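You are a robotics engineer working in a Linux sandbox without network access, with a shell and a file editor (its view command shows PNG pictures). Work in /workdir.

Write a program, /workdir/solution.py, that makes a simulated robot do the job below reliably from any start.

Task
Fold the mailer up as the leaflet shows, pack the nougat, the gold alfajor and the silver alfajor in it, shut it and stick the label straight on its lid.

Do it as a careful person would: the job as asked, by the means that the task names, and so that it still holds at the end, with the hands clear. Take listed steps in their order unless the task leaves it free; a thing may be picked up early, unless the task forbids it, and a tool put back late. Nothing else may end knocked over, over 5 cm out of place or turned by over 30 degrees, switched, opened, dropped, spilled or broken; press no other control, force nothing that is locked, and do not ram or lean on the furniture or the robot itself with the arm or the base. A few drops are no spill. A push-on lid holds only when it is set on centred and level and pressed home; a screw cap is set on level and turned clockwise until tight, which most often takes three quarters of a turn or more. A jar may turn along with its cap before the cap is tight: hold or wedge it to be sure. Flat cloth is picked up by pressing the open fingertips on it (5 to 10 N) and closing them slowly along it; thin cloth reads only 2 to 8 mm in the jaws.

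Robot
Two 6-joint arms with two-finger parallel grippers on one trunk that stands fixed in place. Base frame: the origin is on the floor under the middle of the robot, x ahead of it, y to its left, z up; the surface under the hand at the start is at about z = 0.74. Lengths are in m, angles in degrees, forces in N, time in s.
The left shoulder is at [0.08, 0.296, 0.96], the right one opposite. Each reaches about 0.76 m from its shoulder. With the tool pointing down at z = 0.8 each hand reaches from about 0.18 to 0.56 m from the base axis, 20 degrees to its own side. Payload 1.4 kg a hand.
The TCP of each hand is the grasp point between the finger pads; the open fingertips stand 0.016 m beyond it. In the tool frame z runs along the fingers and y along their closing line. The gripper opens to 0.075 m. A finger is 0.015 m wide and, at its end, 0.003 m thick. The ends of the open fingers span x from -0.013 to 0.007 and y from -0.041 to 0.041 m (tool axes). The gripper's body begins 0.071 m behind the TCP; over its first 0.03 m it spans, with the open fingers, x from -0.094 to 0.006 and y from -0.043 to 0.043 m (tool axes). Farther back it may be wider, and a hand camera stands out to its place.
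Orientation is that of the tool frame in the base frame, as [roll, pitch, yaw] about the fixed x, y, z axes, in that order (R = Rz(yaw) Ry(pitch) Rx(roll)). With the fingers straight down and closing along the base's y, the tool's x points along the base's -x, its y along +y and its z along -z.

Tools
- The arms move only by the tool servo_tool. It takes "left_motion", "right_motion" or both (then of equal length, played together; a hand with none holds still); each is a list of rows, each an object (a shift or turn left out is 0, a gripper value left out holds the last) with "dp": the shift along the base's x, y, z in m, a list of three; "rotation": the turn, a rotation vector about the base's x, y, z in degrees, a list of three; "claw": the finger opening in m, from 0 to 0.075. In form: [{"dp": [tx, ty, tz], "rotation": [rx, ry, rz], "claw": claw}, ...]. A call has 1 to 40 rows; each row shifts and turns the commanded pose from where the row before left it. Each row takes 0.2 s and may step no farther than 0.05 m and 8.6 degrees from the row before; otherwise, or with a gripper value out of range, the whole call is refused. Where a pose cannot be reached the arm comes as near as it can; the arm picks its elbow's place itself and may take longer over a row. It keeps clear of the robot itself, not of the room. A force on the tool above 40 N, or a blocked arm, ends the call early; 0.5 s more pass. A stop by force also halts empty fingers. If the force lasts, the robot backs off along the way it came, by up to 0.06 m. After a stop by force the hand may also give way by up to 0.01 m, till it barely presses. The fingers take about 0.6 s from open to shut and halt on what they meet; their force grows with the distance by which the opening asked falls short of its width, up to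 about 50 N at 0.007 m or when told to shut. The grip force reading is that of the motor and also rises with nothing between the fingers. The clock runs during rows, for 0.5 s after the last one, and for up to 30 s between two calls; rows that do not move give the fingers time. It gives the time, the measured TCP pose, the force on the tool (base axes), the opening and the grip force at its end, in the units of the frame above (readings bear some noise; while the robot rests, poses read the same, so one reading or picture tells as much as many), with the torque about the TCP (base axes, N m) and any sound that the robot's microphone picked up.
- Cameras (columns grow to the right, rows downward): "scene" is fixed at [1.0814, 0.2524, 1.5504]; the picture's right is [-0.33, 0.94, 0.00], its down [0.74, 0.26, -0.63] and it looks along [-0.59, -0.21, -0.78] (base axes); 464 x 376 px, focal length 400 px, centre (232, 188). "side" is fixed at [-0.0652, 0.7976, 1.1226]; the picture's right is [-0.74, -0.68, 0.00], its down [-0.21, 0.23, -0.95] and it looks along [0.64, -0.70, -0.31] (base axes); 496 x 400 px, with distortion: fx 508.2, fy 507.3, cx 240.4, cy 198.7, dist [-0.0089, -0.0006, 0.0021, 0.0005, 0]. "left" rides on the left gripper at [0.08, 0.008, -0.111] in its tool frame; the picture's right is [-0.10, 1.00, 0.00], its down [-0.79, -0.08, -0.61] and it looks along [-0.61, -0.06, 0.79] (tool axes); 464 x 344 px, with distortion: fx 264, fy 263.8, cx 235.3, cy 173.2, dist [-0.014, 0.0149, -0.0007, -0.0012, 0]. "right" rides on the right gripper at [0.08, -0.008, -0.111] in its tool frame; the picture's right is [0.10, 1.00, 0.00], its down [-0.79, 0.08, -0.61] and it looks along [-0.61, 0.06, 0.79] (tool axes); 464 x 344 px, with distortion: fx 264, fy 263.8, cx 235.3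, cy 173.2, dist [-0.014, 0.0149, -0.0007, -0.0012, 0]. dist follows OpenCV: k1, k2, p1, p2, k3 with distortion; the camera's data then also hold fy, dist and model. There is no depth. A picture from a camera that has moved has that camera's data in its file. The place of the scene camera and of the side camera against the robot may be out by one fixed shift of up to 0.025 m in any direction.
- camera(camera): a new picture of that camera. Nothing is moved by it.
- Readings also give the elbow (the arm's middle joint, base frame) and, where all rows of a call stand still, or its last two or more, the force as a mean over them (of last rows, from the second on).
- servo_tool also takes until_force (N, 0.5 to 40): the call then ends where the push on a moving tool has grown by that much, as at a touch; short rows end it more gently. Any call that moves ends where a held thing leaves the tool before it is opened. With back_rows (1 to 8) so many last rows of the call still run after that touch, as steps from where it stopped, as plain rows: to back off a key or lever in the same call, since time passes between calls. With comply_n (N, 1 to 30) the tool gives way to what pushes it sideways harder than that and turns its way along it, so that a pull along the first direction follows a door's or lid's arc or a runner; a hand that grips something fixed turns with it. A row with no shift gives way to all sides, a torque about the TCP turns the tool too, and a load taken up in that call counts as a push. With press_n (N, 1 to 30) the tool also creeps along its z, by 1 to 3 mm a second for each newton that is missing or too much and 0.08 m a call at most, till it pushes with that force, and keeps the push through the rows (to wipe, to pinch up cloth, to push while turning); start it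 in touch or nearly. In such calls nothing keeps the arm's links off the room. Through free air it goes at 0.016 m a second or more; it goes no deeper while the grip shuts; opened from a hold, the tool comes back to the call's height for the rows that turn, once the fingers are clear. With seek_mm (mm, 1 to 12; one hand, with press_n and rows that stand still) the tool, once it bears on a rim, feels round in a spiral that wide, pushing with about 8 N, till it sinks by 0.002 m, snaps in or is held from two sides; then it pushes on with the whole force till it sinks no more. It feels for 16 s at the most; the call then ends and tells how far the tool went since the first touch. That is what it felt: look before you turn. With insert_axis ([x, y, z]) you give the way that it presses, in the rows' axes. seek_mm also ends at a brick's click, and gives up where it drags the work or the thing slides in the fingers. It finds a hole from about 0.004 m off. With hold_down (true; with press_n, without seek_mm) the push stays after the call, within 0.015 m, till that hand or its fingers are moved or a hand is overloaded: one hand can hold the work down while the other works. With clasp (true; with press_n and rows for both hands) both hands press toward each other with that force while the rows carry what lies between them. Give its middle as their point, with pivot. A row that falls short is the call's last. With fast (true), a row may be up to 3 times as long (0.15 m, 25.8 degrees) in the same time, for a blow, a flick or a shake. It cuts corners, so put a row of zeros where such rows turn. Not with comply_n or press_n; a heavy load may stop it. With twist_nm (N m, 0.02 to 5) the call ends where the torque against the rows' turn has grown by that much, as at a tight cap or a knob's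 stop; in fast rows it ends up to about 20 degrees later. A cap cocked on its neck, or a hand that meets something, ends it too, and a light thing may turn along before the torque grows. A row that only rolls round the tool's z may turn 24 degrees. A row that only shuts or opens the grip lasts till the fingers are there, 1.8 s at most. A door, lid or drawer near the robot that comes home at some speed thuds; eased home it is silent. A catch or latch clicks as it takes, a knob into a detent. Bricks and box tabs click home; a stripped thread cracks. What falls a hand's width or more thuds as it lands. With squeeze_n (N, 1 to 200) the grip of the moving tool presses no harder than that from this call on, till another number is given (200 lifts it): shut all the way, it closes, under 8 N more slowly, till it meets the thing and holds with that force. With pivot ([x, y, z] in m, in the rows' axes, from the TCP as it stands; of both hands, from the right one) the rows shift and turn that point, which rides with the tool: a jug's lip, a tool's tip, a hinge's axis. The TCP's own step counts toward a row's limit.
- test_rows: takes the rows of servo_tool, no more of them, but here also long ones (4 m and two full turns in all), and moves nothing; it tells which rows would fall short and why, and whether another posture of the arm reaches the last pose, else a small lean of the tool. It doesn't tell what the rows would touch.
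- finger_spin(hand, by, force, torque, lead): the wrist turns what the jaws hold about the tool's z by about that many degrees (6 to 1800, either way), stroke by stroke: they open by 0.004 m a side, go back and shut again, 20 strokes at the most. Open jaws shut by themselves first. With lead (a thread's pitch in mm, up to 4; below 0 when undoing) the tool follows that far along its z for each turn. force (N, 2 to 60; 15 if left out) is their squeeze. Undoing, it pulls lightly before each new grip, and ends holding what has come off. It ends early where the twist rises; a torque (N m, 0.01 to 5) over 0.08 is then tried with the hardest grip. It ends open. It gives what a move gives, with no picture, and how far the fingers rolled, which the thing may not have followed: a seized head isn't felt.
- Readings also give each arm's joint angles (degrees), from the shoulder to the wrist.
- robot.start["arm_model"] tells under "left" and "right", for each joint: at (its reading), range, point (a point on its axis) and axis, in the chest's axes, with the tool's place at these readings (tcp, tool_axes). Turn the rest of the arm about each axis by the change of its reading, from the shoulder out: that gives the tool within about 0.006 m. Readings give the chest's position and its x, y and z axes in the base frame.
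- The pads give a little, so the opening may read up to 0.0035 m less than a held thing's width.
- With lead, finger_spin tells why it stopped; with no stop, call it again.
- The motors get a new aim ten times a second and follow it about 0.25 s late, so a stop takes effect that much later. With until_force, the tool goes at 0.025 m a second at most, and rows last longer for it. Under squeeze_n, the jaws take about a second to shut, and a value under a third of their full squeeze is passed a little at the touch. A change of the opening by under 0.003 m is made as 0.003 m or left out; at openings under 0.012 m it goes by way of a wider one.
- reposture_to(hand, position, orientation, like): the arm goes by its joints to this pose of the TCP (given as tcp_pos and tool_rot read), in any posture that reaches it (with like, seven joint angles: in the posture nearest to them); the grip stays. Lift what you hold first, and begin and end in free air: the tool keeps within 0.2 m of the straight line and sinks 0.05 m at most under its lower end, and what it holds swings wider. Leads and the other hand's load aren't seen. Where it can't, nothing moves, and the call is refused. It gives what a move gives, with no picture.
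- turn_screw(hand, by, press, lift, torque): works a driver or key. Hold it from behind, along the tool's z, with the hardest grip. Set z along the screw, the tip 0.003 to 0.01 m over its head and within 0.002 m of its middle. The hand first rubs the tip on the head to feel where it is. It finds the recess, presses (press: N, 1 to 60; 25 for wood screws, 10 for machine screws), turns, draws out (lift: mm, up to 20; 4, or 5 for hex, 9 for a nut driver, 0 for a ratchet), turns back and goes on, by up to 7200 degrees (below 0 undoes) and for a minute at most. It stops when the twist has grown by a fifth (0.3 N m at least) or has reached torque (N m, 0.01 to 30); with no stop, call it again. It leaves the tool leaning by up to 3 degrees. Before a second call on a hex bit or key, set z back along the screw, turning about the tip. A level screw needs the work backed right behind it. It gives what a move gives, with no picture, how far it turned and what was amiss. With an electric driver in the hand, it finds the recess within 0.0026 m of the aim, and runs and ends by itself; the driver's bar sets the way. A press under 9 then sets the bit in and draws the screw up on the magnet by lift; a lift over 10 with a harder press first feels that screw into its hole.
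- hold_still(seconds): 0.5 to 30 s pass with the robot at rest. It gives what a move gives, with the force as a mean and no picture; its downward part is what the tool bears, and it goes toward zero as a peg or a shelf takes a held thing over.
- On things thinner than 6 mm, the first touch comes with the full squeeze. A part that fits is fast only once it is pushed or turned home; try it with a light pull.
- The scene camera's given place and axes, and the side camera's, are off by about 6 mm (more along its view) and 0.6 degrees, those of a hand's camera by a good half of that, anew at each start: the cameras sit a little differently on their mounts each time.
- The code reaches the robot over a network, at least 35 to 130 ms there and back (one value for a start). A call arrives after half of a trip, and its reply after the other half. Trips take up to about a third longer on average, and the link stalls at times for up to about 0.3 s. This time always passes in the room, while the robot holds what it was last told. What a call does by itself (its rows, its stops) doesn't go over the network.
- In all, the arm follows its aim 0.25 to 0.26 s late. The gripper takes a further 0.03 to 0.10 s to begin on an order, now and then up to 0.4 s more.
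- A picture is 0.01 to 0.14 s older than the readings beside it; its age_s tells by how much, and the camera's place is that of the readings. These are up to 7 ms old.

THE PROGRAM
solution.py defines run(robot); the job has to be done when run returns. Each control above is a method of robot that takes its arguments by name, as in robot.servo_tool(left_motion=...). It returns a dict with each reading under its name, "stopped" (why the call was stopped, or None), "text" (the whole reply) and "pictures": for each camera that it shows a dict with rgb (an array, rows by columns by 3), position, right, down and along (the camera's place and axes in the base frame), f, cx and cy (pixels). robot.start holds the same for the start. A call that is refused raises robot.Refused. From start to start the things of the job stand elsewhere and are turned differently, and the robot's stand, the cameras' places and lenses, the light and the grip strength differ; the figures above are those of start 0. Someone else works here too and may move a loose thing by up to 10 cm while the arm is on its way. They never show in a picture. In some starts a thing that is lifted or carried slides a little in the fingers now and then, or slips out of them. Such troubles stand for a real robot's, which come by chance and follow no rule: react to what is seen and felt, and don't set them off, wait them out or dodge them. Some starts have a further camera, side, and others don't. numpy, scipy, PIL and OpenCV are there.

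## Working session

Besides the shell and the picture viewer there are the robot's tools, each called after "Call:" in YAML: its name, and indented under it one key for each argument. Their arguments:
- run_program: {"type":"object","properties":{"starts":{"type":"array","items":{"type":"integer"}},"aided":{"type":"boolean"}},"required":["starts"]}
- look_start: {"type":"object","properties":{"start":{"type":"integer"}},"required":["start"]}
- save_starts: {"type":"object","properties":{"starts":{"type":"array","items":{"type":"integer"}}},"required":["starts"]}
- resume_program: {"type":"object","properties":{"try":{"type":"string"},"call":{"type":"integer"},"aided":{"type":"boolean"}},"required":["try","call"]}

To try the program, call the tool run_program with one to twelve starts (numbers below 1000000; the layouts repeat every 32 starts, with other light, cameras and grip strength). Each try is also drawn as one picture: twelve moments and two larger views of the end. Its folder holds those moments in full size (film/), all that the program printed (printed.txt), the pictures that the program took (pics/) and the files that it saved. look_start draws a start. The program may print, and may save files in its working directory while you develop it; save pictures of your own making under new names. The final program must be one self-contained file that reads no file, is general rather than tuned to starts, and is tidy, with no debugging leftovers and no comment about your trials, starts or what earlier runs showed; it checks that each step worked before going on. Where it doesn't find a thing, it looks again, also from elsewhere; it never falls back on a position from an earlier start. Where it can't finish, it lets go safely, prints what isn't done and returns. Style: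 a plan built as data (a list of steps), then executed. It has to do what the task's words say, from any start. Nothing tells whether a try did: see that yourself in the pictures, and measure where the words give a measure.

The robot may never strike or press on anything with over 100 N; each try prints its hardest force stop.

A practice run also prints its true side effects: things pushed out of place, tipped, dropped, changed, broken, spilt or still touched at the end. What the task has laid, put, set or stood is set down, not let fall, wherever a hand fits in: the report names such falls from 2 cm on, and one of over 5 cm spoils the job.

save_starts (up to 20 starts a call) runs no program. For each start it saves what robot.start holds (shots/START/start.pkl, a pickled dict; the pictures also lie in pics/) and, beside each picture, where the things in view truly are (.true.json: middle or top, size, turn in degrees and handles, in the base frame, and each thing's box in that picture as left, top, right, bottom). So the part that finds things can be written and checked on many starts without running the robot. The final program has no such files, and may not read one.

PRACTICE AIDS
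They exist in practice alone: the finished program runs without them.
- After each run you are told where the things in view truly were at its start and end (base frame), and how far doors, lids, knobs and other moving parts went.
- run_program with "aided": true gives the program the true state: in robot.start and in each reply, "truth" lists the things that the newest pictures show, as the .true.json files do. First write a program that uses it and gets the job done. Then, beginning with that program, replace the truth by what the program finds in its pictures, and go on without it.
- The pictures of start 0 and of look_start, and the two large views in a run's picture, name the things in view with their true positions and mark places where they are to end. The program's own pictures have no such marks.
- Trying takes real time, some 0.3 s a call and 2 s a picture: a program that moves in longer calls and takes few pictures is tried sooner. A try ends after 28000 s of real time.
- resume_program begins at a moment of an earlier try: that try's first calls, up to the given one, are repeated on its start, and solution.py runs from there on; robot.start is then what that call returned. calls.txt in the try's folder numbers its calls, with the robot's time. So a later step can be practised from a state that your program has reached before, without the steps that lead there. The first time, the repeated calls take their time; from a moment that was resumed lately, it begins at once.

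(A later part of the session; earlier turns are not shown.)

```bash
cd /workdir && cat src/a_geom.py src/b_model.py src/d_robot.py
```

```text
import copy
import math

import cv2
import numpy as np
from scipy.optimize import least_squares
from scipy.spatial.transform import Rotation

# ---------------------------------------------------------------- geometry

EX, EY, EZ = np.eye(3)


def vec(*a):
    return np.array(a, float)


def unit(v):
    v = np.asarray(v, float)
    return v / max(np.linalg.norm(v), 1e-12)


def skew(v):
    return np.array([[0, -v[2], v[1]], [v[2], 0, -v[0]], [-v[1], v[0], 0]])


def rot_exp(v):
    """Rotation matrix of a rotation vector in radians."""
    angle = math.sqrt(v[0] * v[0] + v[1] * v[1] + v[2] * v[2])
    if angle < 1e-12:
        return np.eye(3)
    k = skew(v) / angle
    return np.eye(3) + math.sin(angle) * k + (1 - math.cos(angle)) * (k @ k)


def rot_log(r):
    return cv2.Rodrigues(np.ascontiguousarray(r))[0].ravel() if np.trace(r) < 2.99 else \
        0.5 * vec(r[2, 1] - r[1, 2], r[0, 2] - r[2, 0], r[1, 0] - r[0, 1])


def rot(axis, degrees):
    return rot_exp(unit(axis) * math.radians(degrees))


def pose(p=(0, 0, 0), r=None):
    t = np.eye(4)
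    t[:3, 3] = p
    if r is not None:
        t[:3, :3] = r
    return t


def inv(t):
    return pose(-t[:3, :3].T @ t[:3, 3], t[:3, :3].T)


def apply(t, points):
    return np.asarray(points, float) @ t[:3, :3].T + t[:3, 3]


def turn_about(point, axis, degrees):
    r = rot(axis, degrees)
    return pose(point - r @ point, r)


def gap(a, b):
    """Shift and rotation vector that lead from pose a to pose b."""
    return np.r_[b[:3, 3] - a[:3, 3], rot_log(b[:3, :3] @ a[:3, :3].T)]


def nudge(t, d):
    return pose(t[:3, 3] + d[:3], rot_exp(d[3:]) @ t[:3, :3])


def yaw_of(t):
    return math.degrees(math.atan2(t[1, 0], t[0, 0]))


def wrap(degrees, period=360.0):
    return (degrees + period / 2) % period - period / 2


DOWN = np.diag([-1.0, 1.0, -1.0])


class Chain:
    """Kinematics of one arm, from the model that the robot gives; angles in radians."""

    JOINTS = [0, 1, 3, 4, 5, 6]

    def __init__(self, model, chest):
        self.at = np.radians(model["at"])[self.JOINTS]
        self.low, self.high = np.radians(model["range"])[self.JOINTS].T
        self.points = np.array(model["point"])[self.JOINTS] + chest
        self.axes = np.array([unit(a) for a in np.array(model["axis"])[self.JOINTS]])
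        u, _, vt = np.linalg.svd(np.array(model["tool_axes"]).T)
        self.tool = pose(np.array(model["tcp"]) + chest, u @ vt)

    def frames(self, q):
        """Point and axis of each joint, and the tool's pose."""
        r, t = np.eye(3), np.zeros(3)
        points, axes = np.empty((6, 3)), np.empty((6, 3))
        for i in range(6):
            points[i], axes[i] = r @ self.points[i] + t, r @ self.axes[i]
            step = rot_exp(self.axes[i] * (q[i] - self.at[i]))
            t = t + r @ (self.points[i] - step @ self.points[i])
            r = r @ step
        return points, axes, pose(t, r) @ self.tool

    def forward(self, q):
        return self.frames(q)[2]

    def jacobian(self, q):
        points, axes, tool = self.frames(q)
        return np.vstack([np.cross(axes, tool[:3, 3] - points).T, axes.T]), tool

    def inverse(self, target, q, limits=(-np.inf, np.inf), rounds=40):
        """Joint angles nearest to the target pose, and what is left of the way in m."""
        weight = vec(1, 1, 1, 0.2, 0.2, 0.2)
        q = np.array(q, float)
        for _ in range(rounds):
            jac, tool = self.jacobian(q)
            error = gap(tool, target) * weight
            if np.linalg.norm(error) < 2e-5:
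                break
            jac = jac * weight[:, None]
            step = np.linalg.solve(jac.T @ jac + 1e-4 * np.eye(6), jac.T @ error)
            pinned = (q + step < limits[0]) & (q <= limits[0]) | (q + step > limits[1]) & (q >= limits[1])
            if pinned.any():
                jac = jac * ~pinned
                step = np.linalg.solve(jac.T @ jac + 1e-4 * np.eye(6), jac.T @ error)
            q = np.clip(q + step / max(1.0, np.abs(step).max() / 0.4), *limits)
            if np.abs(step).max() < 1e-5:
                break
        return q, float(np.linalg.norm(error))


# ---------------------------------------------------------------- the mailer's shape
# Its frame: origin in the middle of the base, x toward the lid, y to the left, z up.

CARD = 0.003
HALF_DEPTH, HALF_WIDTH, HEIGHT = 0.054, 0.0833, 0.0727
LID_HINGE, FLAP_HINGE = HALF_DEPTH + HEIGHT, 0.2311
SIDES = {"left": 1, "right": -1}


def blank_panels():
    """Each panel of the flat blank: parent, a point of its crease, the way it extends, outline."""

    def mirrored(half):
        return half + [(u, -v) for u, v in reversed(half) if v]

    slot = [(0.0175, 0.074), (0.0395, 0.074), (0.0395, 0.0785), (0.0175, 0.0785)]
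    ear = [(0.0565, 0.080), (0.1245, 0.080), (0.1228, 0.105), (0.110, 0.1288), (0.061, 0.1288), (0.0572, 0.125)]
    inner = [(0.052, 0.1631), (0.0505, 0.2335), (0.038, 0.2335), (0.037, 0.2375), (0.020, 0.2375), (0.019, 0.2335)]
    wing = [(0.128, 0.0723), (0.226, 0.0723), (0.203, 0.135), (0.173, 0.135), (0.160, 0.126), (0.148, 0.114),
            (0.139, 0.102), (0.133, 0.090)]
    panels = {
        "base": (None, (0, 0), (1, 0), mirrored([(-HALF_DEPTH, HALF_WIDTH), (HALF_DEPTH, HALF_WIDTH)])),
        "front": ("base", (-HALF_DEPTH, 0), (-1, 0), mirrored(
            [(-0.1155, 0), (-0.1185, 0.0078), (-0.1264, 0.011), (-0.1264, 0.080), (-HALF_DEPTH, 0.080)])),
        "back": ("base", (HALF_DEPTH, 0), (1, 0), mirrored([(HALF_DEPTH, 0.080), (LID_HINGE, 0.080)])),
        "lid": ("back", (LID_HINGE, 0), (1, 0), mirrored([(LID_HINGE, 0.0723), (FLAP_HINGE, 0.0723)])),
        "flap": ("lid", (FLAP_HINGE, 0), (1, 0), mirrored(
            [(FLAP_HINGE, 0.0665), (0.278, 0.0665), (0.288, 0.0638), (0.295, 0.0565), (0.2977, 0.0465)])),
    }
    holes = []
    for side, s in SIDES.items():
        parts = {
            "front ear": ("front", 0.080, [(-u, v) for u, v in ear]),
            "back ear": ("back", 0.080, ear),
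            "outer": ("base", HALF_WIDTH, [(-0.0555, HALF_WIDTH), (0.0555, HALF_WIDTH), (0.0555, 0.1563), (-0.0555, 0.1563)]),
            "top": (side + " outer", 0.1563, [(-0.052, 0.1563), (0.052, 0.1563), (0.052, 0.1631), (-0.052, 0.1631)]),
            "inner": (side + " top", 0.1631, inner + [(-u, v) for u, v in reversed(inner)]),
            "wing": ("lid", 0.0723, wing),
        }
        for part, (parent, crease, outline) in parts.items():
            panels[side + " " + part] = (parent, (0, s * crease), (0, s), [(u, s * v) for u, v in outline])
        holes += [[(k * u, s * v) for u, v in slot] for k in (1, -1)]
    return panels, holes


PANELS, SLOTS = blank_panels()
NAMES = list(PANELS)
INDEX = {name: i for i, name in enumerate(NAMES)}
PARENT = [INDEX.get(PANELS[n][0], -1) for n in NAMES]
CREASE_POINT = np.array([PANELS[n][1] + (0,) for n in NAMES], float)
CREASE_AXIS = np.array([np.cross(PANELS[n][2] + (0,), EZ) for n in NAMES])


def carried_by():
    """[i, j] tells whether folding crease j moves panel i."""
    table = np.zeros((len(NAMES), len(NAMES)), bool)
    for i in range(len(NAMES)):
        j = i
        while j > 0:
            table[i, j] = True
            j = PARENT[j]
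    return table


CARRIED = carried_by()
MAP_ORIGIN, MAP_STEP = vec(-0.135, -0.245), 0.0005


def panel_map():
    """The flat blank as a raster of panel numbers, -1 beside it."""
    image = np.full((981, 881), 255, np.uint8)
    for value, outline in [(i, PANELS[n][3]) for i, n in enumerate(NAMES)] + [(255, s) for s in SLOTS]:
        cv2.fillPoly(image, [np.round((np.array(outline) - MAP_ORIGIN) / MAP_STEP * 8).astype(np.int32)], value, shift=3)
    return image.astype(np.int8)


PANEL_MAP = panel_map()


def outline_samples(step=0.004):
    """Points along every panel's outline: panel number, point and outward normal in the flat blank."""
    owner, points, normals = [], [], []
    for i, outline, inward in [(i, PANELS[n][3], 1) for i, n in enumerate(NAMES)] + [(0, s, -1) for s in SLOTS]:
        corners = np.array(outline)
        following = np.roll(corners, -1, 0)
        sense = inward * np.sign(np.sum(corners[:, 0] * following[:, 1] - corners[:, 1] * following[:, 0]))
        for a, b in zip(corners, following):
            count = int(np.linalg.norm(b - a) / step)
            along = unit(b - a)
            for k in range(count):
                owner.append(i)
                points.append([*(a + (b - a) * (k + 0.5) / count), 0])
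                normals.append([sense * along[1], -sense * along[0], 0])
    return np.array(owner), np.array(points), np.array(normals)


EDGE_OWNER, EDGE_POINT, EDGE_NORMAL = outline_samples()


class Mailer:
    """Where the mailer is and how far each crease is folded, in degrees."""

    def __init__(self, frame, angles=None):
        self.frame = frame
        self.angles = np.zeros(len(NAMES)) if angles is None else np.array(angles, float)

    def __getitem__(self, name):
        return self.angles[INDEX[name]]

    def folded(self, changes):
        other = Mailer(self.frame.copy(), self.angles)
        for name, angle in changes.items():
            other.angles[INDEX[name]] = angle
        return other

    def poses(self):
        """For each panel, the transform from the flat blank into the base frame."""
        out = [self.frame]
        for i in range(1, len(NAMES)):
            out.append(out[PARENT[i]] @ turn_about(CREASE_POINT[i], CREASE_AXIS[i], self.angles[i]))
        return np.array(out)

    def point(self, panel, u, v, w=0.0):
        return apply(self.poses()[INDEX[panel]], (u, v, w))


def cast(poses, eye, targets):
    """For rays from the eye through the targets: the first panel met (-1 for none) and how far along."""
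    first, reach = np.full(len(targets), -1), np.full(len(targets), np.inf)
    for i, panel in enumerate(poses):
        origin = (eye - panel[:3, 3]) @ panel[:3, :3]
        rays = (targets - eye) @ panel[:3, :3]
        t = -origin[2] / np.where(np.abs(rays[:, 2]) < 1e-9, 1e-9, rays[:, 2])
        cell = np.clip(np.round((origin[:2] + t[:, None] * rays[:, :2] - MAP_ORIGIN) / MAP_STEP), 0, (880, 980)).astype(int)
        hit = (PANEL_MAP[cell[:, 1], cell[:, 0]] == i) & (t > 0) & (t < reach)
        first[hit], reach[hit] = i, t[hit]
    return first, reach


# ---------------------------------------------------------------- the robot

TABLE = 0.74
TIP = 0.016
FRICTION = np.radians([0.45, 1.6, 1.2, 1.5, 1.3, 1.4])
BACKLASH = np.radians([0.13, 0.10, 0.06, 0.17, 0.12, 0.14])
STIFFNESS = vec(80, 80, 80, 10, 10, 10)
ROW_TIME = 0.2


class Unfinished(Exception):
    """A step could not be done."""


class Hand:
    """One arm: what its motors read, where it was told to be, and where its tool truly is."""

    def __init__(self, name, start):
        self.name, self.side = name, SIDES[name]
        self.chain = Chain(start["arm_model"][name], np.array(start["chest position"]))
        self.offset = np.zeros(6)
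        self.lean = np.zeros(6)
        self.calibrated = False
        self.read(start)
        self.aim = self.reading.copy()
        self.goal = self.tool()
        self.claw = self.opening
        self.mount = self.nominal_mount = inv(self.reading) @ View(start["pictures"][name]).given

    def read(self, reply):
        name = self.name
        turn = Rotation.from_euler("xyz", reply[name + "_tool_rot"], degrees=True).as_matrix()
        self.reading = pose(reply[name + "_tcp_pos"], turn)
        self.motor = self.chain.inverse(self.reading, np.radians(reply[name + "_joint angles"])[Chain.JOINTS], rounds=3)[0]
        self.opening = float(reply[name + "_grip_width"])
        self.wrench = np.r_[reply[name + "_contact_force"], reply[name + "_torque"]]

    def joints(self):
        return self.motor + self.offset - BACKLASH * self.lean

    def tool(self):
        return self.chain.forward(self.joints())

    def solve(self, target, seed=None, spare=0.0):
        """True joint angles for a pose, and by how much it is missed; spare keeps them off their limits."""
        low = self.chain.low + self.offset + FRICTION + 0.01 + spare
        high = self.chain.high + self.offset - FRICTION - 0.01 - spare
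        low[2] = max(low[2], math.radians(21))
        return self.chain.inverse(target, self.joints() if seed is None else seed, (low, high))

    def command(self, q, lean):
        """The pose to ask for, so that the joints come to rest at q when they arrive from the side of lean."""
        wanted = q - self.offset + (FRICTION + BACKLASH) * lean
        return self.chain.forward(np.clip(wanted, self.chain.low + 0.006, self.chain.high - 0.006))

    def recover_aim(self):
        """After a call that ended early: the commanded pose, from the torque that the motors give."""
        torque = self.chain.jacobian(self.motor)[0].T @ self.wrench
        self.aim = self.chain.forward(self.motor - torque / STIFFNESS)
        self.goal = self.tool()


def row_between(a, b):
    d = gap(a, b)
    return {"dp": d[:3].tolist(), "rotation": np.degrees(d[3:]).tolist()}


def between(a, b, share):
    return nudge(a, gap(a, b) * share)


class Rig:
    """Moves the hands along paths of true tool poses and takes pictures whose poses are corrected."""

    def __init__(self, robot):
        self.robot = robot
        self.hands = {name: Hand(name, robot.start) for name in SIDES}
        self.left, self.right = self.hands["left"], self.hands["right"]
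        self.fixed = [name for name in ("scene", "side") if name in robot.start["pictures"]]
        self.fixed_pose = {}
        self.card_green = {}
        self.reply = robot.start

    def take(self, reply):
        self.reply = reply
        for hand in self.hands.values():
            hand.read(reply)
        return reply

    def play(self, commands, claws=None, **options):
        """Sends commanded poses, one a row, as many for each hand. Tells whether all rows ran."""
        rows = {hand: [] for hand in commands}
        last = {hand: hand.aim for hand in commands}
        for k in range(len(next(iter(commands.values())))):
            steps = {hand: gap(last[hand], poses[k]) for hand, poses in commands.items()}
            parts = int(max(max(np.linalg.norm(d[:3]) / 0.048, np.linalg.norm(d[3:]) / 0.145) for d in steps.values())) + 1
            for hand, d in steps.items():
                for _ in range(parts):
                    row = {"dp": (d[:3] / parts).tolist(), "rotation": np.degrees(d[3:] / parts).tolist()}
                    if claws and hand in claws:
                        hand.claw = row["claw"] = float(np.clip(claws[hand][k], 0, 0.075))
                    rows[hand].append(row)
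                last[hand] = commands[hand][k]
        count = len(next(iter(rows.values())))
        for first in range(0, count, 40):
            motions = {hand.name + "_motion": part[first:first + 40] for hand, part in rows.items()}
            reply = self.take(self.robot.servo_tool(**motions, **options))
            if reply["stopped"] or "out of reach" in reply["text"]:
                trace("cut short", reply["stopped"], [line for line in reply["text"].split("\n") if "reach" in line])  #dev
                for hand in commands:
                    hand.recover_aim()
                return False
        for hand in commands:
            hand.aim = last[hand]
        return True

    def follow(self, tracks, claws=None, rest=1, **options):
        """Runs tracks of true joint angles, one set a row, leading each joint by its friction."""
        commands = {}
        for hand, track in tracks.items():
            lean, before, commands[hand] = hand.lean.copy(), hand.joints(), []
            for q in track:
                moving = np.abs(q - before) > 0.002
                lean = np.where(moving, np.sign(q - before), lean)
                before = np.where(moving, q, before)
                commands[hand].append(hand.command(q, lean))
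            commands[hand] += commands[hand][-1:] * rest
            hand.lean, hand.goal = lean, hand.chain.forward(track[-1])
        return self.play(commands, claws and {h: list(c) + list(c[-1:]) * rest for h, c in claws.items()}, **options)

    def move(self, paths, speed=0.12, claw=None, free=False, **options):
        """Takes each hand through its list of poses: on straight lines, or by its joints where free."""
        paths = {hand: list(path) if isinstance(path, list) else [path] for hand, path in paths.items()}
        legs = max(len(path) for path in paths.values())
        tracks = {hand: [] for hand in paths}
        at = {hand: (hand.tool(), hand.joints()) for hand in paths}
        for leg in range(legs):
            ends, count = {}, 1
            for hand, path in paths.items():
                target = path[min(leg, len(path) - 1)]
                q, miss = hand.solve(target, at[hand][1])
                if miss > 0.002:  #dev
                    trace("miss", hand.name, round(miss, 4), np.degrees(q).round())  #dev
                ends[hand] = (target, q)
                way = max(np.linalg.norm(target[:3, 3] - at[hand][0][:3, 3]), 0.2 * np.abs(q - at[hand][1]).max(),
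                          0.2 * np.linalg.norm(gap(at[hand][0], target)[3:]))
                count = max(count, math.ceil(way / (speed * ROW_TIME)))
            shares = np.arange(1, count + 1) / count
            if leg == legs - 1 and speed > 0.05:
                shares = np.r_[shares[:-1], 1 - 0.45 / count, 1 - 0.12 / count, 1]
            for hand in paths:
                (begin, q), (target, q_end) = at[hand], ends[hand]
                for share in shares:
                    q = at[hand][1] + (q_end - at[hand][1]) * share if free else hand.solve(between(begin, target, share), q)[0]
                    tracks[hand].append(q)
                at[hand] = (target, q)
        rows = len(next(iter(tracks.values())))
        return self.follow(tracks, claw and {hand: [width] * rows for hand, width in claw.items()}, **options)

    def settle(self, hands, within=0.001, tries=3):
        """Corrects what friction has left between the hands and their goals."""
        for _ in range(tries):
            off = [h for h in hands if np.linalg.norm(gap(h.tool(), h.goal)[:3]) > within]
            if not off:
                return
            commands = {}
            for hand in off:
                error = hand.solve(hand.goal)[0] - hand.joints()
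                asked = hand.chain.inverse(hand.aim, hand.motor)[0]
                lead = asked - hand.motor
                turning = (np.abs(error) > 0.0015) & (error * hand.lean <= 0)
                hand.lean = np.where(turning, np.sign(error), hand.lean)
                lead = np.where(turning, (0.85 * FRICTION + 2 * BACKLASH) * hand.lean, lead)
                wanted = np.clip(hand.motor + lead + error, hand.chain.low + 0.006, hand.chain.high - 0.006)
                commands[hand] = [hand.chain.forward(wanted)] * 2
            self.play(commands)

    def view(self, name, picture=None):
        """A picture from a camera, with its best known pose and the robot marked as hiding what it covers."""
        view = View(picture or self.robot.camera(camera=name)["pictures"][name])
        own = self.hands.get(name)
        if own:
            view.motor, view.lean = own.motor.copy(), own.lean.copy()
            points, axes, tool = own.chain.frames(own.joints())
            camera = tool @ own.mount
            jac = np.vstack([np.cross(axes, camera[:3, 3] - points).T, axes.T])
            doubt = np.radians([0.12, 0.12, 0.15, 0.2, 0.2, 0.25] if own.calibrated else [1.5, 1.5, 1.5, 2, 2, 4])
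            floor = [0.0005] * 3 + [0.001] * 3 if own.calibrated else [0.004] * 3 + [0.005] * 3
            view.expect(camera, jac @ np.diag(doubt ** 2) @ jac.T + np.diag(floor) ** 2)
        elif name in self.fixed_pose:
            view.expect(*self.fixed_pose[name])
        for hand in self.hands.values():
            points, _, tool = hand.chain.frames(hand.joints())
            exact = hand.calibrated and (own or name in self.fixed_pose)
            margin = 0.003 if exact and hand is own else 0.006 if exact or hand is own else 0.015
            for piece in gripper_pieces(hand.opening)[:-3 if hand is own else None]:
                view.hide(apply(tool, piece), margin)
            if hand is not own:
                for a, b in ((1, 2), (2, 3), (3, 5), (4, 5)):
                    view.hide(np.array([points[a], points[b], points[b] + 1e-3]), 0.045)
        if name not in self.card_green and card_colour(view) is not None:
            self.card_green[name] = card_colour(view)
        view.card_green = self.card_green.get(name, view.card_green)
        view.name = name
        return view
```

```bash
cd /workdir && cat src/c_vision.py src/e_calib.py
```

```text
# ---------------------------------------------------------------- pictures

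def box_corners(xs, ys, zs):
    return [(x, y, z) for x in xs for y in ys for z in zs]


def gripper_pieces(opening):
    """Convex pieces of a gripper in its tool frame; the last two are the camera and its boom."""
    sections = [(0.016, -0.007, 0.007, 0.003), (-0.011, -0.028, 0.007, 0.007), (-0.045, -0.056, 0.008, 0.020),
                (-0.064, -0.098, 0.008, 0.024), (-0.080, -0.098, 0.008, 0.024)]
    pieces = []
    for s in (1, -1):
        rings = [box_corners((back, front), (s * opening / 2, s * (opening / 2 + thick)), (z,))
                 for z, back, front, thick in sections]
        pieces += [a + b for a, b in zip(rings, rings[1:])]
    pieces.append(box_corners((-0.096, 0.007), (-0.043, 0.043), (-0.071, -0.098)))
    pieces.append(box_corners((-0.096, -0.014), (-0.030, 0.030), (-0.098, -0.200)))
    pieces.append(box_corners((-0.014, 0.085), (-0.013, 0.013), (-0.118, -0.138)))
    pieces.append(box_corners((0.078, 0.112), (-0.022, 0.022), (-0.102, -0.136)))
    return [np.array(p) for p in pieces]


def sample(image, xy):
    """Bilinear samples of an image at an array (rows, columns, 2) of pixel places."""
    return cv2.remap(image, xy.astype(np.float32), None, cv2.INTER_LINEAR, borderMode=cv2.BORDER_REPLICATE)


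class View:
    """A picture with the camera's pose, how uncertain that pose is, and what the robot hides in it."""

    def __init__(self, picture):
        self.rgb = picture["rgb"].astype(np.float32)
        self.height, self.width = self.rgb.shape[:2]
        self.focal = vec(picture["f"], picture.get("fy", picture["f"]))
        self.centre = vec(picture["cx"], picture["cy"])
        self.dist = np.array(picture.get("dist", np.zeros(5)), float)
        u, _, vt = np.linalg.svd(np.array([picture["right"], picture["down"], picture["along"]]).T)
        self.given = pose(picture["position"], u @ vt)
        self.expect(self.given, np.diag([0.015] * 3 + [0.012] * 3) ** 2)
        smooth = cv2.GaussianBlur(self.rgb, (0, 0), 0.7)
        self.green = np.log((smooth[..., 1] + 8) / (smooth[..., 0] + 8))
        self.card_green = 0.53
        self.hidden = np.zeros((self.height, self.width), np.uint8)

    def expect(self, camera, covariance):
        self.prior, self.pose, self.covariance = camera, camera.copy(), covariance

    @property
    def teal(self):
        """About 1 on the card, 0 on grey things and below 0 on wood."""
        return 1 + (self.green - np.float32(self.card_green)) / np.float32(0.5)

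    def project(self, points):
        """Pixel places and depths."""
        local = (np.atleast_2d(points) - self.pose[:3, 3]) @ self.pose[:3, :3]
        depth = local[:, 2]
        x, y = np.clip(local[:, :2] / np.maximum(depth, 1e-3)[:, None], -3, 3).T
        k1, k2, p1, p2, k3 = self.dist
        r2 = np.minimum(x * x + y * y, 2.0)
        radial = 1 + r2 * (k1 + r2 * (k2 + r2 * k3))
        bent = np.c_[x * radial + 2 * p1 * x * y + p2 * (r2 + 2 * x * x), y * radial + p1 * (r2 + 2 * y * y) + 2 * p2 * x * y]
        return bent * self.focal + self.centre, depth

    def rays(self, pixels):
        """Directions in the base frame, of depth 1."""
        matrix = np.array([[self.focal[0], 0, self.centre[0]], [0, self.focal[1], self.centre[1]], [0, 0, 1]])
        flat = cv2.undistortPoints(np.asarray(pixels, float).reshape(-1, 1, 2), matrix, self.dist).reshape(-1, 2)
        return np.c_[flat, np.ones(len(flat))] @ self.pose[:3, :3].T

    def on_level(self, pixels, z):
        rays = self.rays(pixels)
        return self.pose[:3, 3] + rays * ((z - self.pose[2, 3]) / rays[:, 2])[:, None]

    def within(self, pixels, border=0):
        return (pixels >= border).all(-1) & (pixels <= vec(self.width, self.height) - 1 - border).all(-1)

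    def hide(self, corners, margin):
        """Marks what a convex body covers."""
        pixels, depth = self.project(corners)
        if depth.max() < 0.02:
            return
        near = depth > 0.01
        hull = cv2.convexHull(np.round(pixels[near]).astype(np.int32))
        cv2.fillConvexPoly(self.hidden, hull, 1)
        cv2.polylines(self.hidden, [hull], True, 1, int(np.clip(2 * margin * self.focal[0] / depth[near].mean(), 1, 80)))

    def steepness(self, points, normals):
        """How fast a pixel moves along its normal when the point moves."""
        local = (points - self.pose[:3, 3]) @ self.pose[:3, :3]
        n = normals * self.focal
        inner = np.c_[n, -(n * local[:, :2]).sum(1) / local[:, 2]] / local[:, 2:]
        return inner @ self.pose[:3, :3].T


def outline_in(view, poses):
    """The part of the mailer's silhouette that the view should show: panel, point, pixel and its outward normal."""
    turned = poses[EDGE_OWNER, :3, :3]
    points = np.einsum("nij,nj->ni", turned, EDGE_POINT) + poses[EDGE_OWNER, :3, 3]
    outward, face = np.einsum("nij,nj->ni", turned, EDGE_NORMAL), turned[:, :, 2]
    eye = view.pose[:3, 3]
    sight = points - eye
    across = np.cross(np.cross(face, outward), sight)
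    across *= (np.sign((across * outward).sum(1)) / (np.linalg.norm(across, axis=1) + 1e-12))[:, None]
    points = points + face * (np.sign((across * face).sum(1)) * CARD / 2)[:, None]
    pixels, depth = view.project(points)
    keep = view.within(pixels, 4) & (depth > 0.03)
    owner, points, pixels, depth, across, outward, face = (
        a[keep] for a in (EDGE_OWNER, points, pixels, depth, across, outward, face))
    pixel_size = (depth / view.focal[0])[:, None]
    along = view.project(points + np.cross(face, outward) * 1e-3)[0] - pixels
    normals = np.c_[-along[:, 1], along[:, 0]]
    length = np.linalg.norm(along, axis=1)
    normals /= (length + 1e-9)[:, None]
    normals *= np.sign(((view.project(points + across * 1e-3)[0] - pixels) * normals).sum(1))[:, None]
    weight = np.minimum(length * pixel_size[:, 0] / 1e-3, 1) * np.minimum(0.004 / pixel_size[:, 0] / 3, 1)
    count = len(points)
    met = cast(poses, eye, np.vstack([points + across * pixel_size * k for k in (0.7, 3.0)]))[0]
    free = (met[:count] < 0) & (met[count:] < 0) & (weight > 0.05)
    return tuple(a[free] for a in (owner, points, pixels, normals, weight))


def find_rims(view, pixels, normals, reach):
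    """How far along each normal the card really ends, and where such an end was found."""
    steps = np.arange(-reach - 3, reach + 3.01, 0.5)
    places = pixels[:, None] + steps[None, :, None] * normals[:, None]
    teal = sample(view.teal, places)
    unseen = (sample(view.hidden, places) > 0) | ~view.within(places)
    n = len(steps) - 12
    part = lambda a, k: a[:, 6 + k:6 + k + n]
    ends = (part(teal, 0) > 0.3) & (part(teal, 1) <= 0.3) & (part(teal, 5) < 0.25)
    ends &= np.maximum(part(teal, -3), part(teal, -6)) > 0.55
    ends &= ~(part(unseen, -4) | part(unseen, 0) | part(unseen, 5))
    distance = np.where(ends, np.abs(steps[6:6 + n]), np.inf)
    rows, best = np.arange(len(pixels)), distance.argmin(1)
    found = np.isfinite(distance[rows, best])
    window = best[:, None] + np.arange(13)
    colours = sample(view.rgb, places[rows[:, None], window])
    inside, outside = colours[:, 1], colours[:, 12]
    change = outside - inside
    share = ((colours - inside[:, None]) * change[:, None]).sum(2) / ((change * change).sum(1)[:, None] + 1)
    last = 11 - np.argmax(share[:, 11::-1] < 0.5, axis=1)
    a, b = share[rows, last], share[rows, last + 1]
    offset = steps[best + last] + 0.5 * np.clip((0.5 - a) / (b - a + 1e-6), 0, 1)
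    seen = ~unseen[:, len(steps) // 2 - 4:len(steps) // 2 + 6].any(1)
    return offset, found, seen


class Fit:
    """Moves a guess of the mailer and the cameras' poses until the outlines agree with the pictures."""

    def __init__(self, views, guess, shift=0.0, turn=0.0, slack=None):
        self.views, self.guess = views, guess
        self.mailer = guess.folded({})
        spread = np.zeros(len(NAMES))
        for name, degrees in (slack or {}).items():
            spread[INDEX[name]] = math.radians(degrees)
        self.spread = np.maximum(np.r_[shift, shift, math.radians(turn), spread[1:]], 1e-6)
        self.size = len(self.spread)
        self.covariance, self.agreement, self.support = None, [], np.zeros(len(NAMES))

    def drift(self):
        """How far the estimate has moved from the guess."""
        moved = gap(self.guess.frame, self.mailer.frame)
        return np.concatenate([moved[[0, 1, 5]], np.radians(self.mailer.angles - self.guess.angles)[1:]]
                              + [gap(v.prior, v.pose) for v in self.views])

    def step(self, reach):
        poses = self.mailer.poses()
        total = self.size + 6 * len(self.views)
        prior = np.zeros((total, total))
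        prior[:self.size, :self.size] = np.diag(self.spread ** -2)
        pivots = np.einsum("nij,nj->ni", poses[:, :3, :3], CREASE_POINT) + poses[:, :3, 3]
        axes = np.einsum("nij,nj->ni", poses[:, :3, :3], CREASE_AXIS)
        blocks, misses, weights = [np.zeros((0, total))], [np.zeros(0)], [np.zeros(0)]
        self.agreement, self.support = [], np.zeros(len(NAMES))
        for k, view in enumerate(self.views):
            own = slice(self.size + 6 * k, self.size + 6 * k + 6)
            prior[own, own] = np.linalg.inv(view.covariance)
            owner, points, pixels, normals, weight = outline_in(view, poses)
            if not len(points):
                self.agreement.append((0, 0))
                continue
            offset, found, seen = find_rims(view, pixels, normals, reach)
            close = found & (np.abs(offset) < 1.5)
            self.agreement.append((int(close.sum()), int((seen | close).sum())))
            np.add.at(self.support, owner[close], 1)
            owner, points, normals = owner[found], points[found], normals[found]
            g = view.steepness(points, normals)
            rows = np.zeros((len(g), total))
            rows[:, :2] = g[:, :2]
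            rows[:, 2] = np.cross(points - self.mailer.frame[:3, 3], g)[:, 2]
            lever = np.cross(axes[None], points[:, None] - pivots[None])
            rows[:, 3:self.size] = ((lever * g[:, None]).sum(2) * CARRIED[owner])[:, 1:]
            rows[:, own] = -np.c_[g, np.cross(points - view.pose[:3, 3], g)]
            blocks.append(rows)
            misses.append(offset[found])
            weights.append(weight[found])
        rows, miss, weight = np.vstack(blocks), np.concatenate(misses), np.concatenate(weights)
        scale, drift, change = max(0.7, reach / 4), self.drift(), np.zeros(total)
        for _ in range(3):
            robust = weight / (1 + ((miss - rows @ change) / scale) ** 2) / (2 * scale) ** 2
            normal = rows.T @ (rows * robust[:, None]) + prior
            change = np.linalg.solve(normal, rows.T @ (robust * miss) - prior @ drift)
        self.covariance = np.linalg.inv(normal)
        self.mailer.frame = nudge(self.mailer.frame, vec(change[0], change[1], 0, 0, 0, change[2]))
        self.mailer.angles[1:] += np.degrees(change[3:self.size])
        for k, view in enumerate(self.views):
            view.pose = nudge(view.pose, change[self.size + 6 * k:self.size + 6 * k + 6])

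    def run(self, reach=24):
        for r in (40, 40, 32, 24, 24, 16, 16, 12, 8, 8, 5, 5, 3, 3, 3):
            if r <= reach:
                self.step(r)
        return self

    def doubt(self, name):
        """Standard deviation of a crease's angle, in degrees."""
        return math.degrees(math.sqrt(self.covariance[2 + INDEX[name], 2 + INDEX[name]]))


FINGER_CONTOUR = np.array([(0.008, 0.0236, -0.055), (0.0066, 0.007, -0.0112), (0.0067, 0.0022, 0.0146),
                           (0.0067, -0.0004, 0.0146), (-0.0068, -0.0003, 0.0146), (-0.056, 0.0018, -0.045)])


def mount_from_fingers(views, nominal, opening):
    """The camera's true pose in the tool frame, from where its own fingers show in these views."""
    points, tangents = [], []
    for s in (1, -1):
        corners = FINGER_CONTOUR * (1, s, 1) + (0, s * opening / 2, 0)
        for a, b, count in zip(corners, corners[1:], (12, 8, 3, 5, 12)):
            points += [a + (b - a) * (k + 0.5) / count for k in range(count)]
            tangents += [unit(b - a)] * count
    points, tangents = np.array(points), np.array(tangents)
    slopes = [[cv2.Sobel(np.log(v.rgb + 8), cv2.CV_32F, *d) for d in ((1, 0), (0, 1))] for v in views]
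    lens = copy.copy(views[0])
    spread = vec(0.0022, 0.0022, 0.004, 0.003, 0.003, 0.003)

    def pixels(x, at=points):
        lens.pose = nominal @ pose(x[:3], rot_exp(x[3:]))
        return lens.project(at)[0]

    def contrast(places, normals):
        return sum(np.sqrt(np.linalg.norm(sample(gx, places) * normals[..., :1] + sample(gy, places) * normals[..., 1:], axis=2))
                   for gx, gy in slopes)

    x = np.zeros(6)
    start = pixels(x)
    along = pixels(x, points + tangents * 1e-4) - start
    normals = np.c_[-along[:, 1], along[:, 0]] / np.linalg.norm(along, axis=1)[:, None]
    shifts = np.stack(np.meshgrid(*[np.arange(-20, 21.0)] * 2), -1).reshape(-1, 2)
    goal = np.vstack([start[part] + shifts[contrast(start[part] + shifts[:, None], normals[None, part]).sum(1).argmax()]
                      for part in (slice(0, 40), slice(40, 80))])
    x = least_squares(lambda x: np.r_[(pixels(x) - goal).ravel() / 4, x / spread], x).x
    for reach in (3, 2, 2):
        steps = np.arange(-reach, reach + 0.01, 0.25)
        now = pixels(x)
        strength = contrast(now[:, None] + steps[None, :, None] * normals[:, None], normals[:, None]) ** 2
        weight = np.maximum(strength - 0.6 * strength.max(1, keepdims=True), 0)
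        weight *= np.abs(steps - steps[strength.argmax(1)][:, None]) < 1.6
        goal = now + normals * ((weight * steps).sum(1) / (weight.sum(1) + 1e-9))[:, None]
        x = least_squares(lambda x: np.r_[((pixels(x) - goal) * normals).sum(1) / 0.5, x / spread], x, loss="soft_l1").x
    return nominal @ pose(x[:3], rot_exp(x[3:]))


def card_colour(view):
    """The greenest colour that covers a good part of the view, which is the card's; None if there is none."""
    red, green, blue = view.rgb.transpose(2, 0, 1)
    likely = (green > 60) & (view.green > 0.33) & (blue < 1.3 * green) & (blue > 0.7 * green) & (view.hidden == 0)
    likely = cv2.erode(likely.astype(np.uint8), np.ones((5, 5), np.uint8)) > 0
    return float(np.percentile(view.green[likely], 55)) if likely.sum() > 800 else None


def find_blank(views, level):
    """A rough frame of the flat blank, by laying its shape over the table as the views show it."""
    cell = 0.005
    xs, ys = np.arange(-0.15, 1.15, cell), np.arange(-0.75, 0.85, cell)
    grid = np.stack(list(np.meshgrid(xs, ys, indexing="ij")) + [np.full((len(xs), len(ys)), level)], -1).reshape(-1, 3)
    votes = np.zeros((len(xs), len(ys)), np.float32)
    for view in views:
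        pixels, depth = view.project(grid)
        pixels = pixels.reshape(len(xs), len(ys), 2)
        teal = sample(view.teal, pixels)
        seen = view.within(pixels) & (depth.reshape(teal.shape) > 0.05) & (sample(view.hidden, pixels) == 0)
        votes += seen * ((teal > 0.6) * 1.0 - (teal < -0.1) * 1.0).astype(np.float32)
    half = 62
    offsets = np.stack(np.meshgrid(*[np.arange(-half, half + 1) * cell] * 2, indexing="ij"), -1)
    best = (-np.inf, None)
    for yaw in range(-180, 180, 3):
        shape = (sample((PANEL_MAP >= 0).astype(np.float32), (offsets @ rot(EZ, yaw)[:2, :2] - MAP_ORIGIN) / MAP_STEP))
        shape = 1.5 * shape - 0.5 * cv2.dilate(shape, np.ones((11, 11), np.uint8))
        _, score, _, (j, i) = cv2.minMaxLoc(cv2.matchTemplate(votes, shape, cv2.TM_CCORR))
        if score > best[0]:
            best = (score, pose((xs[i + half], ys[j + half], level), rot(EZ, yaw)))
    return best[1] if best[0] * cell ** 2 > 0.03 else None


# ---------------------------------------------------------------- getting the bearings

def facing(heading, pitch=0.0, roll=0.0):
    """Tool axes: the camera looks toward heading; pitch swings the fingers that way, roll to its left."""
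    return rot(EZ, heading) @ rot(EY, -pitch) @ rot(EX, roll) @ DOWN


def bearing(hand, point):
    """The direction in which the hand's arm stretches to reach a point."""
    away = np.asarray(point)[:2] - hand.chain.points[0][:2]
    return math.degrees(math.atan2(away[1], away[0]))


def leaning(hand, point, heading, lean):
    """Tool axes with the fingers swung away from the arm's own shoulder."""
    toward = bearing(hand, point)
    return rot(rot(EZ, toward) @ EY, -lean) @ facing(heading)


def looking_at(point, axes, height):
    """The tool pose at that height over a point from which the hand's camera sees the point well."""
    sight = axes @ unit((-0.42, 0, 0.9))
    eye_to_tool = -axes @ vec(0.08, 0, -0.11)
    return pose(point + sight * (height - eye_to_tool[2]) / sight[2] + eye_to_tool, axes)


def parked(hand):
    return pose((0.27, hand.side * 0.36, 0.99), facing(-hand.side * 10, 12))


def sightings(rig, hand, blank):
    """Pictures of the flat blank from several postures of one arm."""
    views = []
    for turn, lean, ahead, across, height in ((0, 5, 0.03, 0, 0.17), (50, 15, 0.0, 0.03, 0.13), (-50, 15, 0.05, 0.03, 0.13),
                                              (0, 25, 0.03, -0.02, 0.12), (0, -8, 0.0, 0.09, 0.12)):
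        point = apply(blank.frame, (ahead, hand.side * across, 0))
        for extra in range(0, 40, 5):
            target = looking_at(point, leaning(hand, point, bearing(hand, point) + turn, lean + extra), height)
            if hand.solve(target, spare=0.05)[1] < 0.001:
                break
        rig.move({hand: target}, 0.25, {hand: 0.075}, free=True)
        views.append(rig.view(hand.name))
    hand.mount = mount_from_fingers(views, hand.nominal_mount, hand.opening)
    return views


def solve_offsets(rig, seen, blank):
    """Joint offsets of both arms, camera mounts and the blank's place, from cameras located against the blank."""
    hands = list(rig.hands.values())
    spread = np.r_[np.tile(np.r_[np.radians([1.5, 1.0, 1.0, 1.5, 1.5, 3.5]), [0.0004] * 3, [0.002] * 3], 2), 0.05, 0.05, 0.0005, 0.2]

    def placed(x):
        return nudge(blank.frame, vec(x[24], x[25], x[26], 0, 0, x[27]))

    def misses(x):
        out, moved = [], placed(x) @ inv(blank.frame)
        for view, weight in seen:
            k = hands.index(rig.hands[view.name])
            own = x[12 * k:12 * k + 12]
            camera = hands[k].chain.forward(view.motor + own[:6] - BACKLASH * view.lean) @ hands[k].mount
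            out.append(weight @ gap(camera @ pose(own[6:9], rot_exp(own[9:])), moved @ view.pose))
        return np.concatenate(out + [x / spread])

    result = least_squares(misses, np.zeros(28), x_scale=spread, loss="soft_l1", f_scale=2)
    x = result.x
    trace("calibration", np.sqrt(np.mean(result.fun ** 2)).round(2), np.degrees(x[:6]).round(1), np.degrees(x[12:18]).round(1), x[24:])  #dev
    return x, placed(x), float(np.sqrt(np.mean(result.fun ** 2)))


def calibrate(rig):
    """Finds the flat blank and uses it as the measure for both arms and all cameras. Returns the blank."""
    level = TABLE + CARD / 2
    views = [rig.view(name, picture) for name, picture in rig.robot.start["pictures"].items()]
    frame = find_blank(views, level)
    blank = Fit(views, Mailer(frame), 0.03, 5).run().mailer
    seen = []
    for hand, other in ((rig.left, rig.right), (rig.right, rig.left)):
        rig.move({other: parked(other)}, 0.25, free=True)
        for view in sightings(rig, hand, blank):
            fit = Fit([view], blank).run(40)
            trace(hand.name, fit.agreement)  #dev
            agree, expected = fit.agreement[0]
            if agree > 80 and agree > 0.7 * expected:
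                floor = np.diag([0.0004] * 3 + [0.0015] * 3) ** 2
                seen.append((view, np.linalg.cholesky(np.linalg.inv(fit.covariance[-6:, -6:] + floor)).T))
    x, frame, misfit = solve_offsets(rig, seen, blank)
    for k, hand in enumerate(rig.hands.values()):
        own = x[12 * k:12 * k + 12]
        hand.offset, hand.mount, hand.calibrated = own[:6], hand.mount @ pose(own[6:9], rot_exp(own[9:])), True
    frame[2, 3] = level
    blank = Mailer(frame)
    rig.move({hand: parked(hand) for hand in rig.hands.values()}, 0.25, free=True)
    for name in rig.fixed:
        view = rig.view(name)
        fit = Fit([view], blank).run()
        trace(name, fit.agreement)  #dev
        rig.fixed_pose[name] = (view.pose, fit.covariance[-6:, -6:] * 0.3 + np.diag([0.0002] * 6) ** 2)
    return blank
```

View /workdir/start0/pics/000_scene.png

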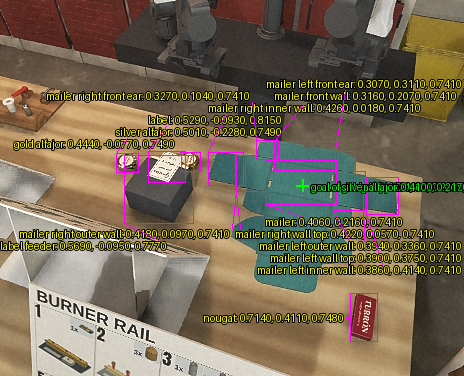

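```bash
cd /workdir && cat exp/ident.py exp/ident_a.py exp/ident_b.py; ls v runs runs/006_start14 runs/006_start14/* | head -80
```

```text
def run(robot):
    rig=Rig(Counted(robot)); blank=calibrate(rig); rig.mailer=blank; save(rig,'cal')
    m=[t for t in robot.start['truth'] if t['name']=='mailer'][0]
    print(blank.frame[:3,3],yaw_of(blank.frame),m['centre'],m['yaw']+90)
    rng=np.random.default_rng(1); LOG=[]; PIC=[]
    for hand in (rig.left,rig.right):
        n=0
        while n<30:
            p=blank.frame[:3,3]+[rng.uniform(-0.1,0.15),hand.side*rng.uniform(-0.05,0.2),rng.uniform(0.05,0.15)]
            T=pose(p,leaning(hand,p,bearing(hand,p)+rng.uniform(-80,80),rng.uniform(-5,45))@rot(EX,rng.uniform(-20,20)))
            if p[1]<-0.1: continue
            q,miss=hand.solve(T,spare=0.08)
            if miss>1e-3: continue
            n+=1
            ok=rig.move({hand:T},0.2,free=True)
            def log(k): LOG.append((hand.name,k,hand.motor.copy(),hand.chain.inverse(hand.aim,hand.motor)[0],hand.lean.copy(),hand.wrench.copy(),gap(hand.goal,hand.tool())))
            log(0)
            T2=nudge(T,np.r_[rng.normal(0,0.01,3),0,0,0]); rig.move({hand:T2},0.04); log(1)
            for k in (2,3): rig.settle([hand],0.0005,1); log(k)
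            if n%3==0: PIC.append(rig.view(hand.name))
        rig.move({hand:parked(hand)},0.25,free=True)
    rig.LOG=LOG; rig.PIC=PIC; save(rig,'end')
exec(open('/workdir/dev.py').read())
rig=load_state('runs/006_start14/state_end.pkl')['obj']
def grav(ch,q):
    P,A,T=ch.frames(q)
    masses=[(1.47,(P[1]+P[2])/2,1),(0.98,(P[2]+P[3])/2,2),(0.47,P[4],3),(0.4,P[5],4),(0.7,apply(T,[-0.04,0,-0.1]),5)]
    return np.array([sum(np.cross(c-P[j],[0,0,-9.81*m])@A[j] for m,c,k in masses if k>=j) for j in range(6)])
for h in rig.hands.values():
    L=[l for l in rig.LOG if l[0]==h.name]
    for k in range(4):
        E=np.array([l[6] for l in L if l[1]==k]); print(h.name,k,'err mm med/max',np.median(np.linalg.norm(E[:,:3],axis=1)*1000).round(1),np.sort(np.linalg.norm(E[:,:3],axis=1)*1000)[-3:].round(1))
    dq=np.array([l[3]-l[2] for l in L]); tau=np.array([h.chain.jacobian(l[2])[0].T@l[5] for l in L]); G=np.array([grav(h.chain,l[2]) for l in L]); S=np.array([l[4] for l in L]); K=np.array([l[1] for l in L])
    for j in range(6):
        A=np.c_[dq[:,j],np.ones(len(dq)),G[:,j]]; c=np.linalg.lstsq(A,tau[:,j],rcond=None)[0]
        out='  j%d tau=%s sd %.2f |'%(j+1,c.round(2),np.std(A@c-tau[:,j]))
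        for k in (0,1):
            m=K==k; g=G[m,j]; s=S[m,j]; A=np.c_[s,s*np.abs(g),np.ones(m.sum()),g]; y=np.degrees(dq[m,j]); c=np.linalg.solve(A.T@A+np.diag([0,.05,0,.05]),A.T@y)
            out+=' k%d fr %.2f %s sd %.2f'%(k,np.median(y*s),c.round(2),np.std(A@c-y))
        print(out,'g',G[:,j].min().round(1),G[:,j].max().round(1))
M=rig.mailer
for v in rig.PIC:
    f=Fit([v],M); c0=v.covariance; v.covariance=c0*25; f.run(16); h=rig.hands[v.name]; g=gap(v.prior@inv(h.mount),v.pose@inv(h.mount)); print(v.name[0],f.agreement[0],(g[:3]*1000).round(1),np.degrees(g[3:]).round(1),end=' ; ')
exec(open('/workdir/exp/ident_a.py').read().split("for h in rig.hands")[0])
h=rig.left; L=[l for l in rig.LOG if l[0]=='left']
# wrench hypothesis
dq=np.array([l[3]-l[2] for l in L]); F=np.array([l[5] for l in L])
for name in ('tcp3','wrist3','pinv'):
    X=[]
    for l in L:
        P,A,T=h.chain.frames(l[2]); J=h.chain.jacobian(l[2])[0]
        if name=='tcp3': M=np.c_[np.linalg.inv(J[:3,:3].T),np.zeros((3,3))]
        if name=='wrist3': M=np.c_[np.linalg.inv(np.cross(A[:3],P[3]-P[:3])),np.zeros((3,3))]
        if name=='pinv': M=np.linalg.pinv(J[:3].T)
        X.append(M*(l[3]-l[2]))
    X=np.vstack(X); c=np.linalg.lstsq(X,F[:,:3].ravel(),rcond=None)[0]; print(name,c,np.std(X@c-F[:,:3].ravel()))
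for j in (1,2,3):
    print('joint',j+1,'(lead before, lead asked, moved, lead after) / predicted band')
    out=[]
    for a,b in zip(L,L[1:]):
        if b[1]>=2 and abs(b[3][j]-a[3][j])>0.001:
            g=abs(grav(h.chain,a[2])[j]); band=[0,0.32+0.14*g,0.48+0.13*g,1.0+0.14*g][j]
            out.append('%.1f %.1f %.2f %.1f/%.1f'%(*np.degrees([a[3][j]-a[2][j],b[3][j]-a[2][j],b[2][j]-a[2][j],b[3][j]-b[2][j]]),band))
    print(' | '.join(out[:24]))
runs/006_start14/calls.txt
runs/006_start14/film.png
runs/006_start14/printed.txt
runs/006_start14/solution.py
runs/006_start14/state_cal.pkl
runs/006_start14/state_end.pkl

runs:
003_start0
004_start0
005_start1
006_start14

runs/006_start14:
calls.txt
film
film.png
pics
printed.txt
solution.py
state_cal.pkl
state_end.pkl

runs/006_start14/film:
00_0s.png
01_28s.png
02_47s.png
03_66s.png
04_93s.png
05_126s.png
06_161s.png
07_205s.png
08_257s.png
09_306s.png
10_387s.png
11_478s.png

runs/006_start14/pics:
000_left.json
000_left.png
000_right.json
000_right.png
000_scene.json
000_scene.png
000_side.json
000_side.png
004_left.json
004_left.png
006_left.json
006_left.png
009_left.json
009_left.png
011_left.json
011_left.png
014_left.json
014_left.png
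018_right.json
018_right.png
020_right.json
020_right.png
023_right.json
023_right.png
025_right.json
025_right.png
028_right.json
028_right.png
031_scene.json
031_scene.png
032_side.json
032_side.png
048_left.json
048_left.png
064_left.json
064_left.png
080_left.json
080_left.png
096_left.json
096_left.png
112_left.json
112_left.png
```

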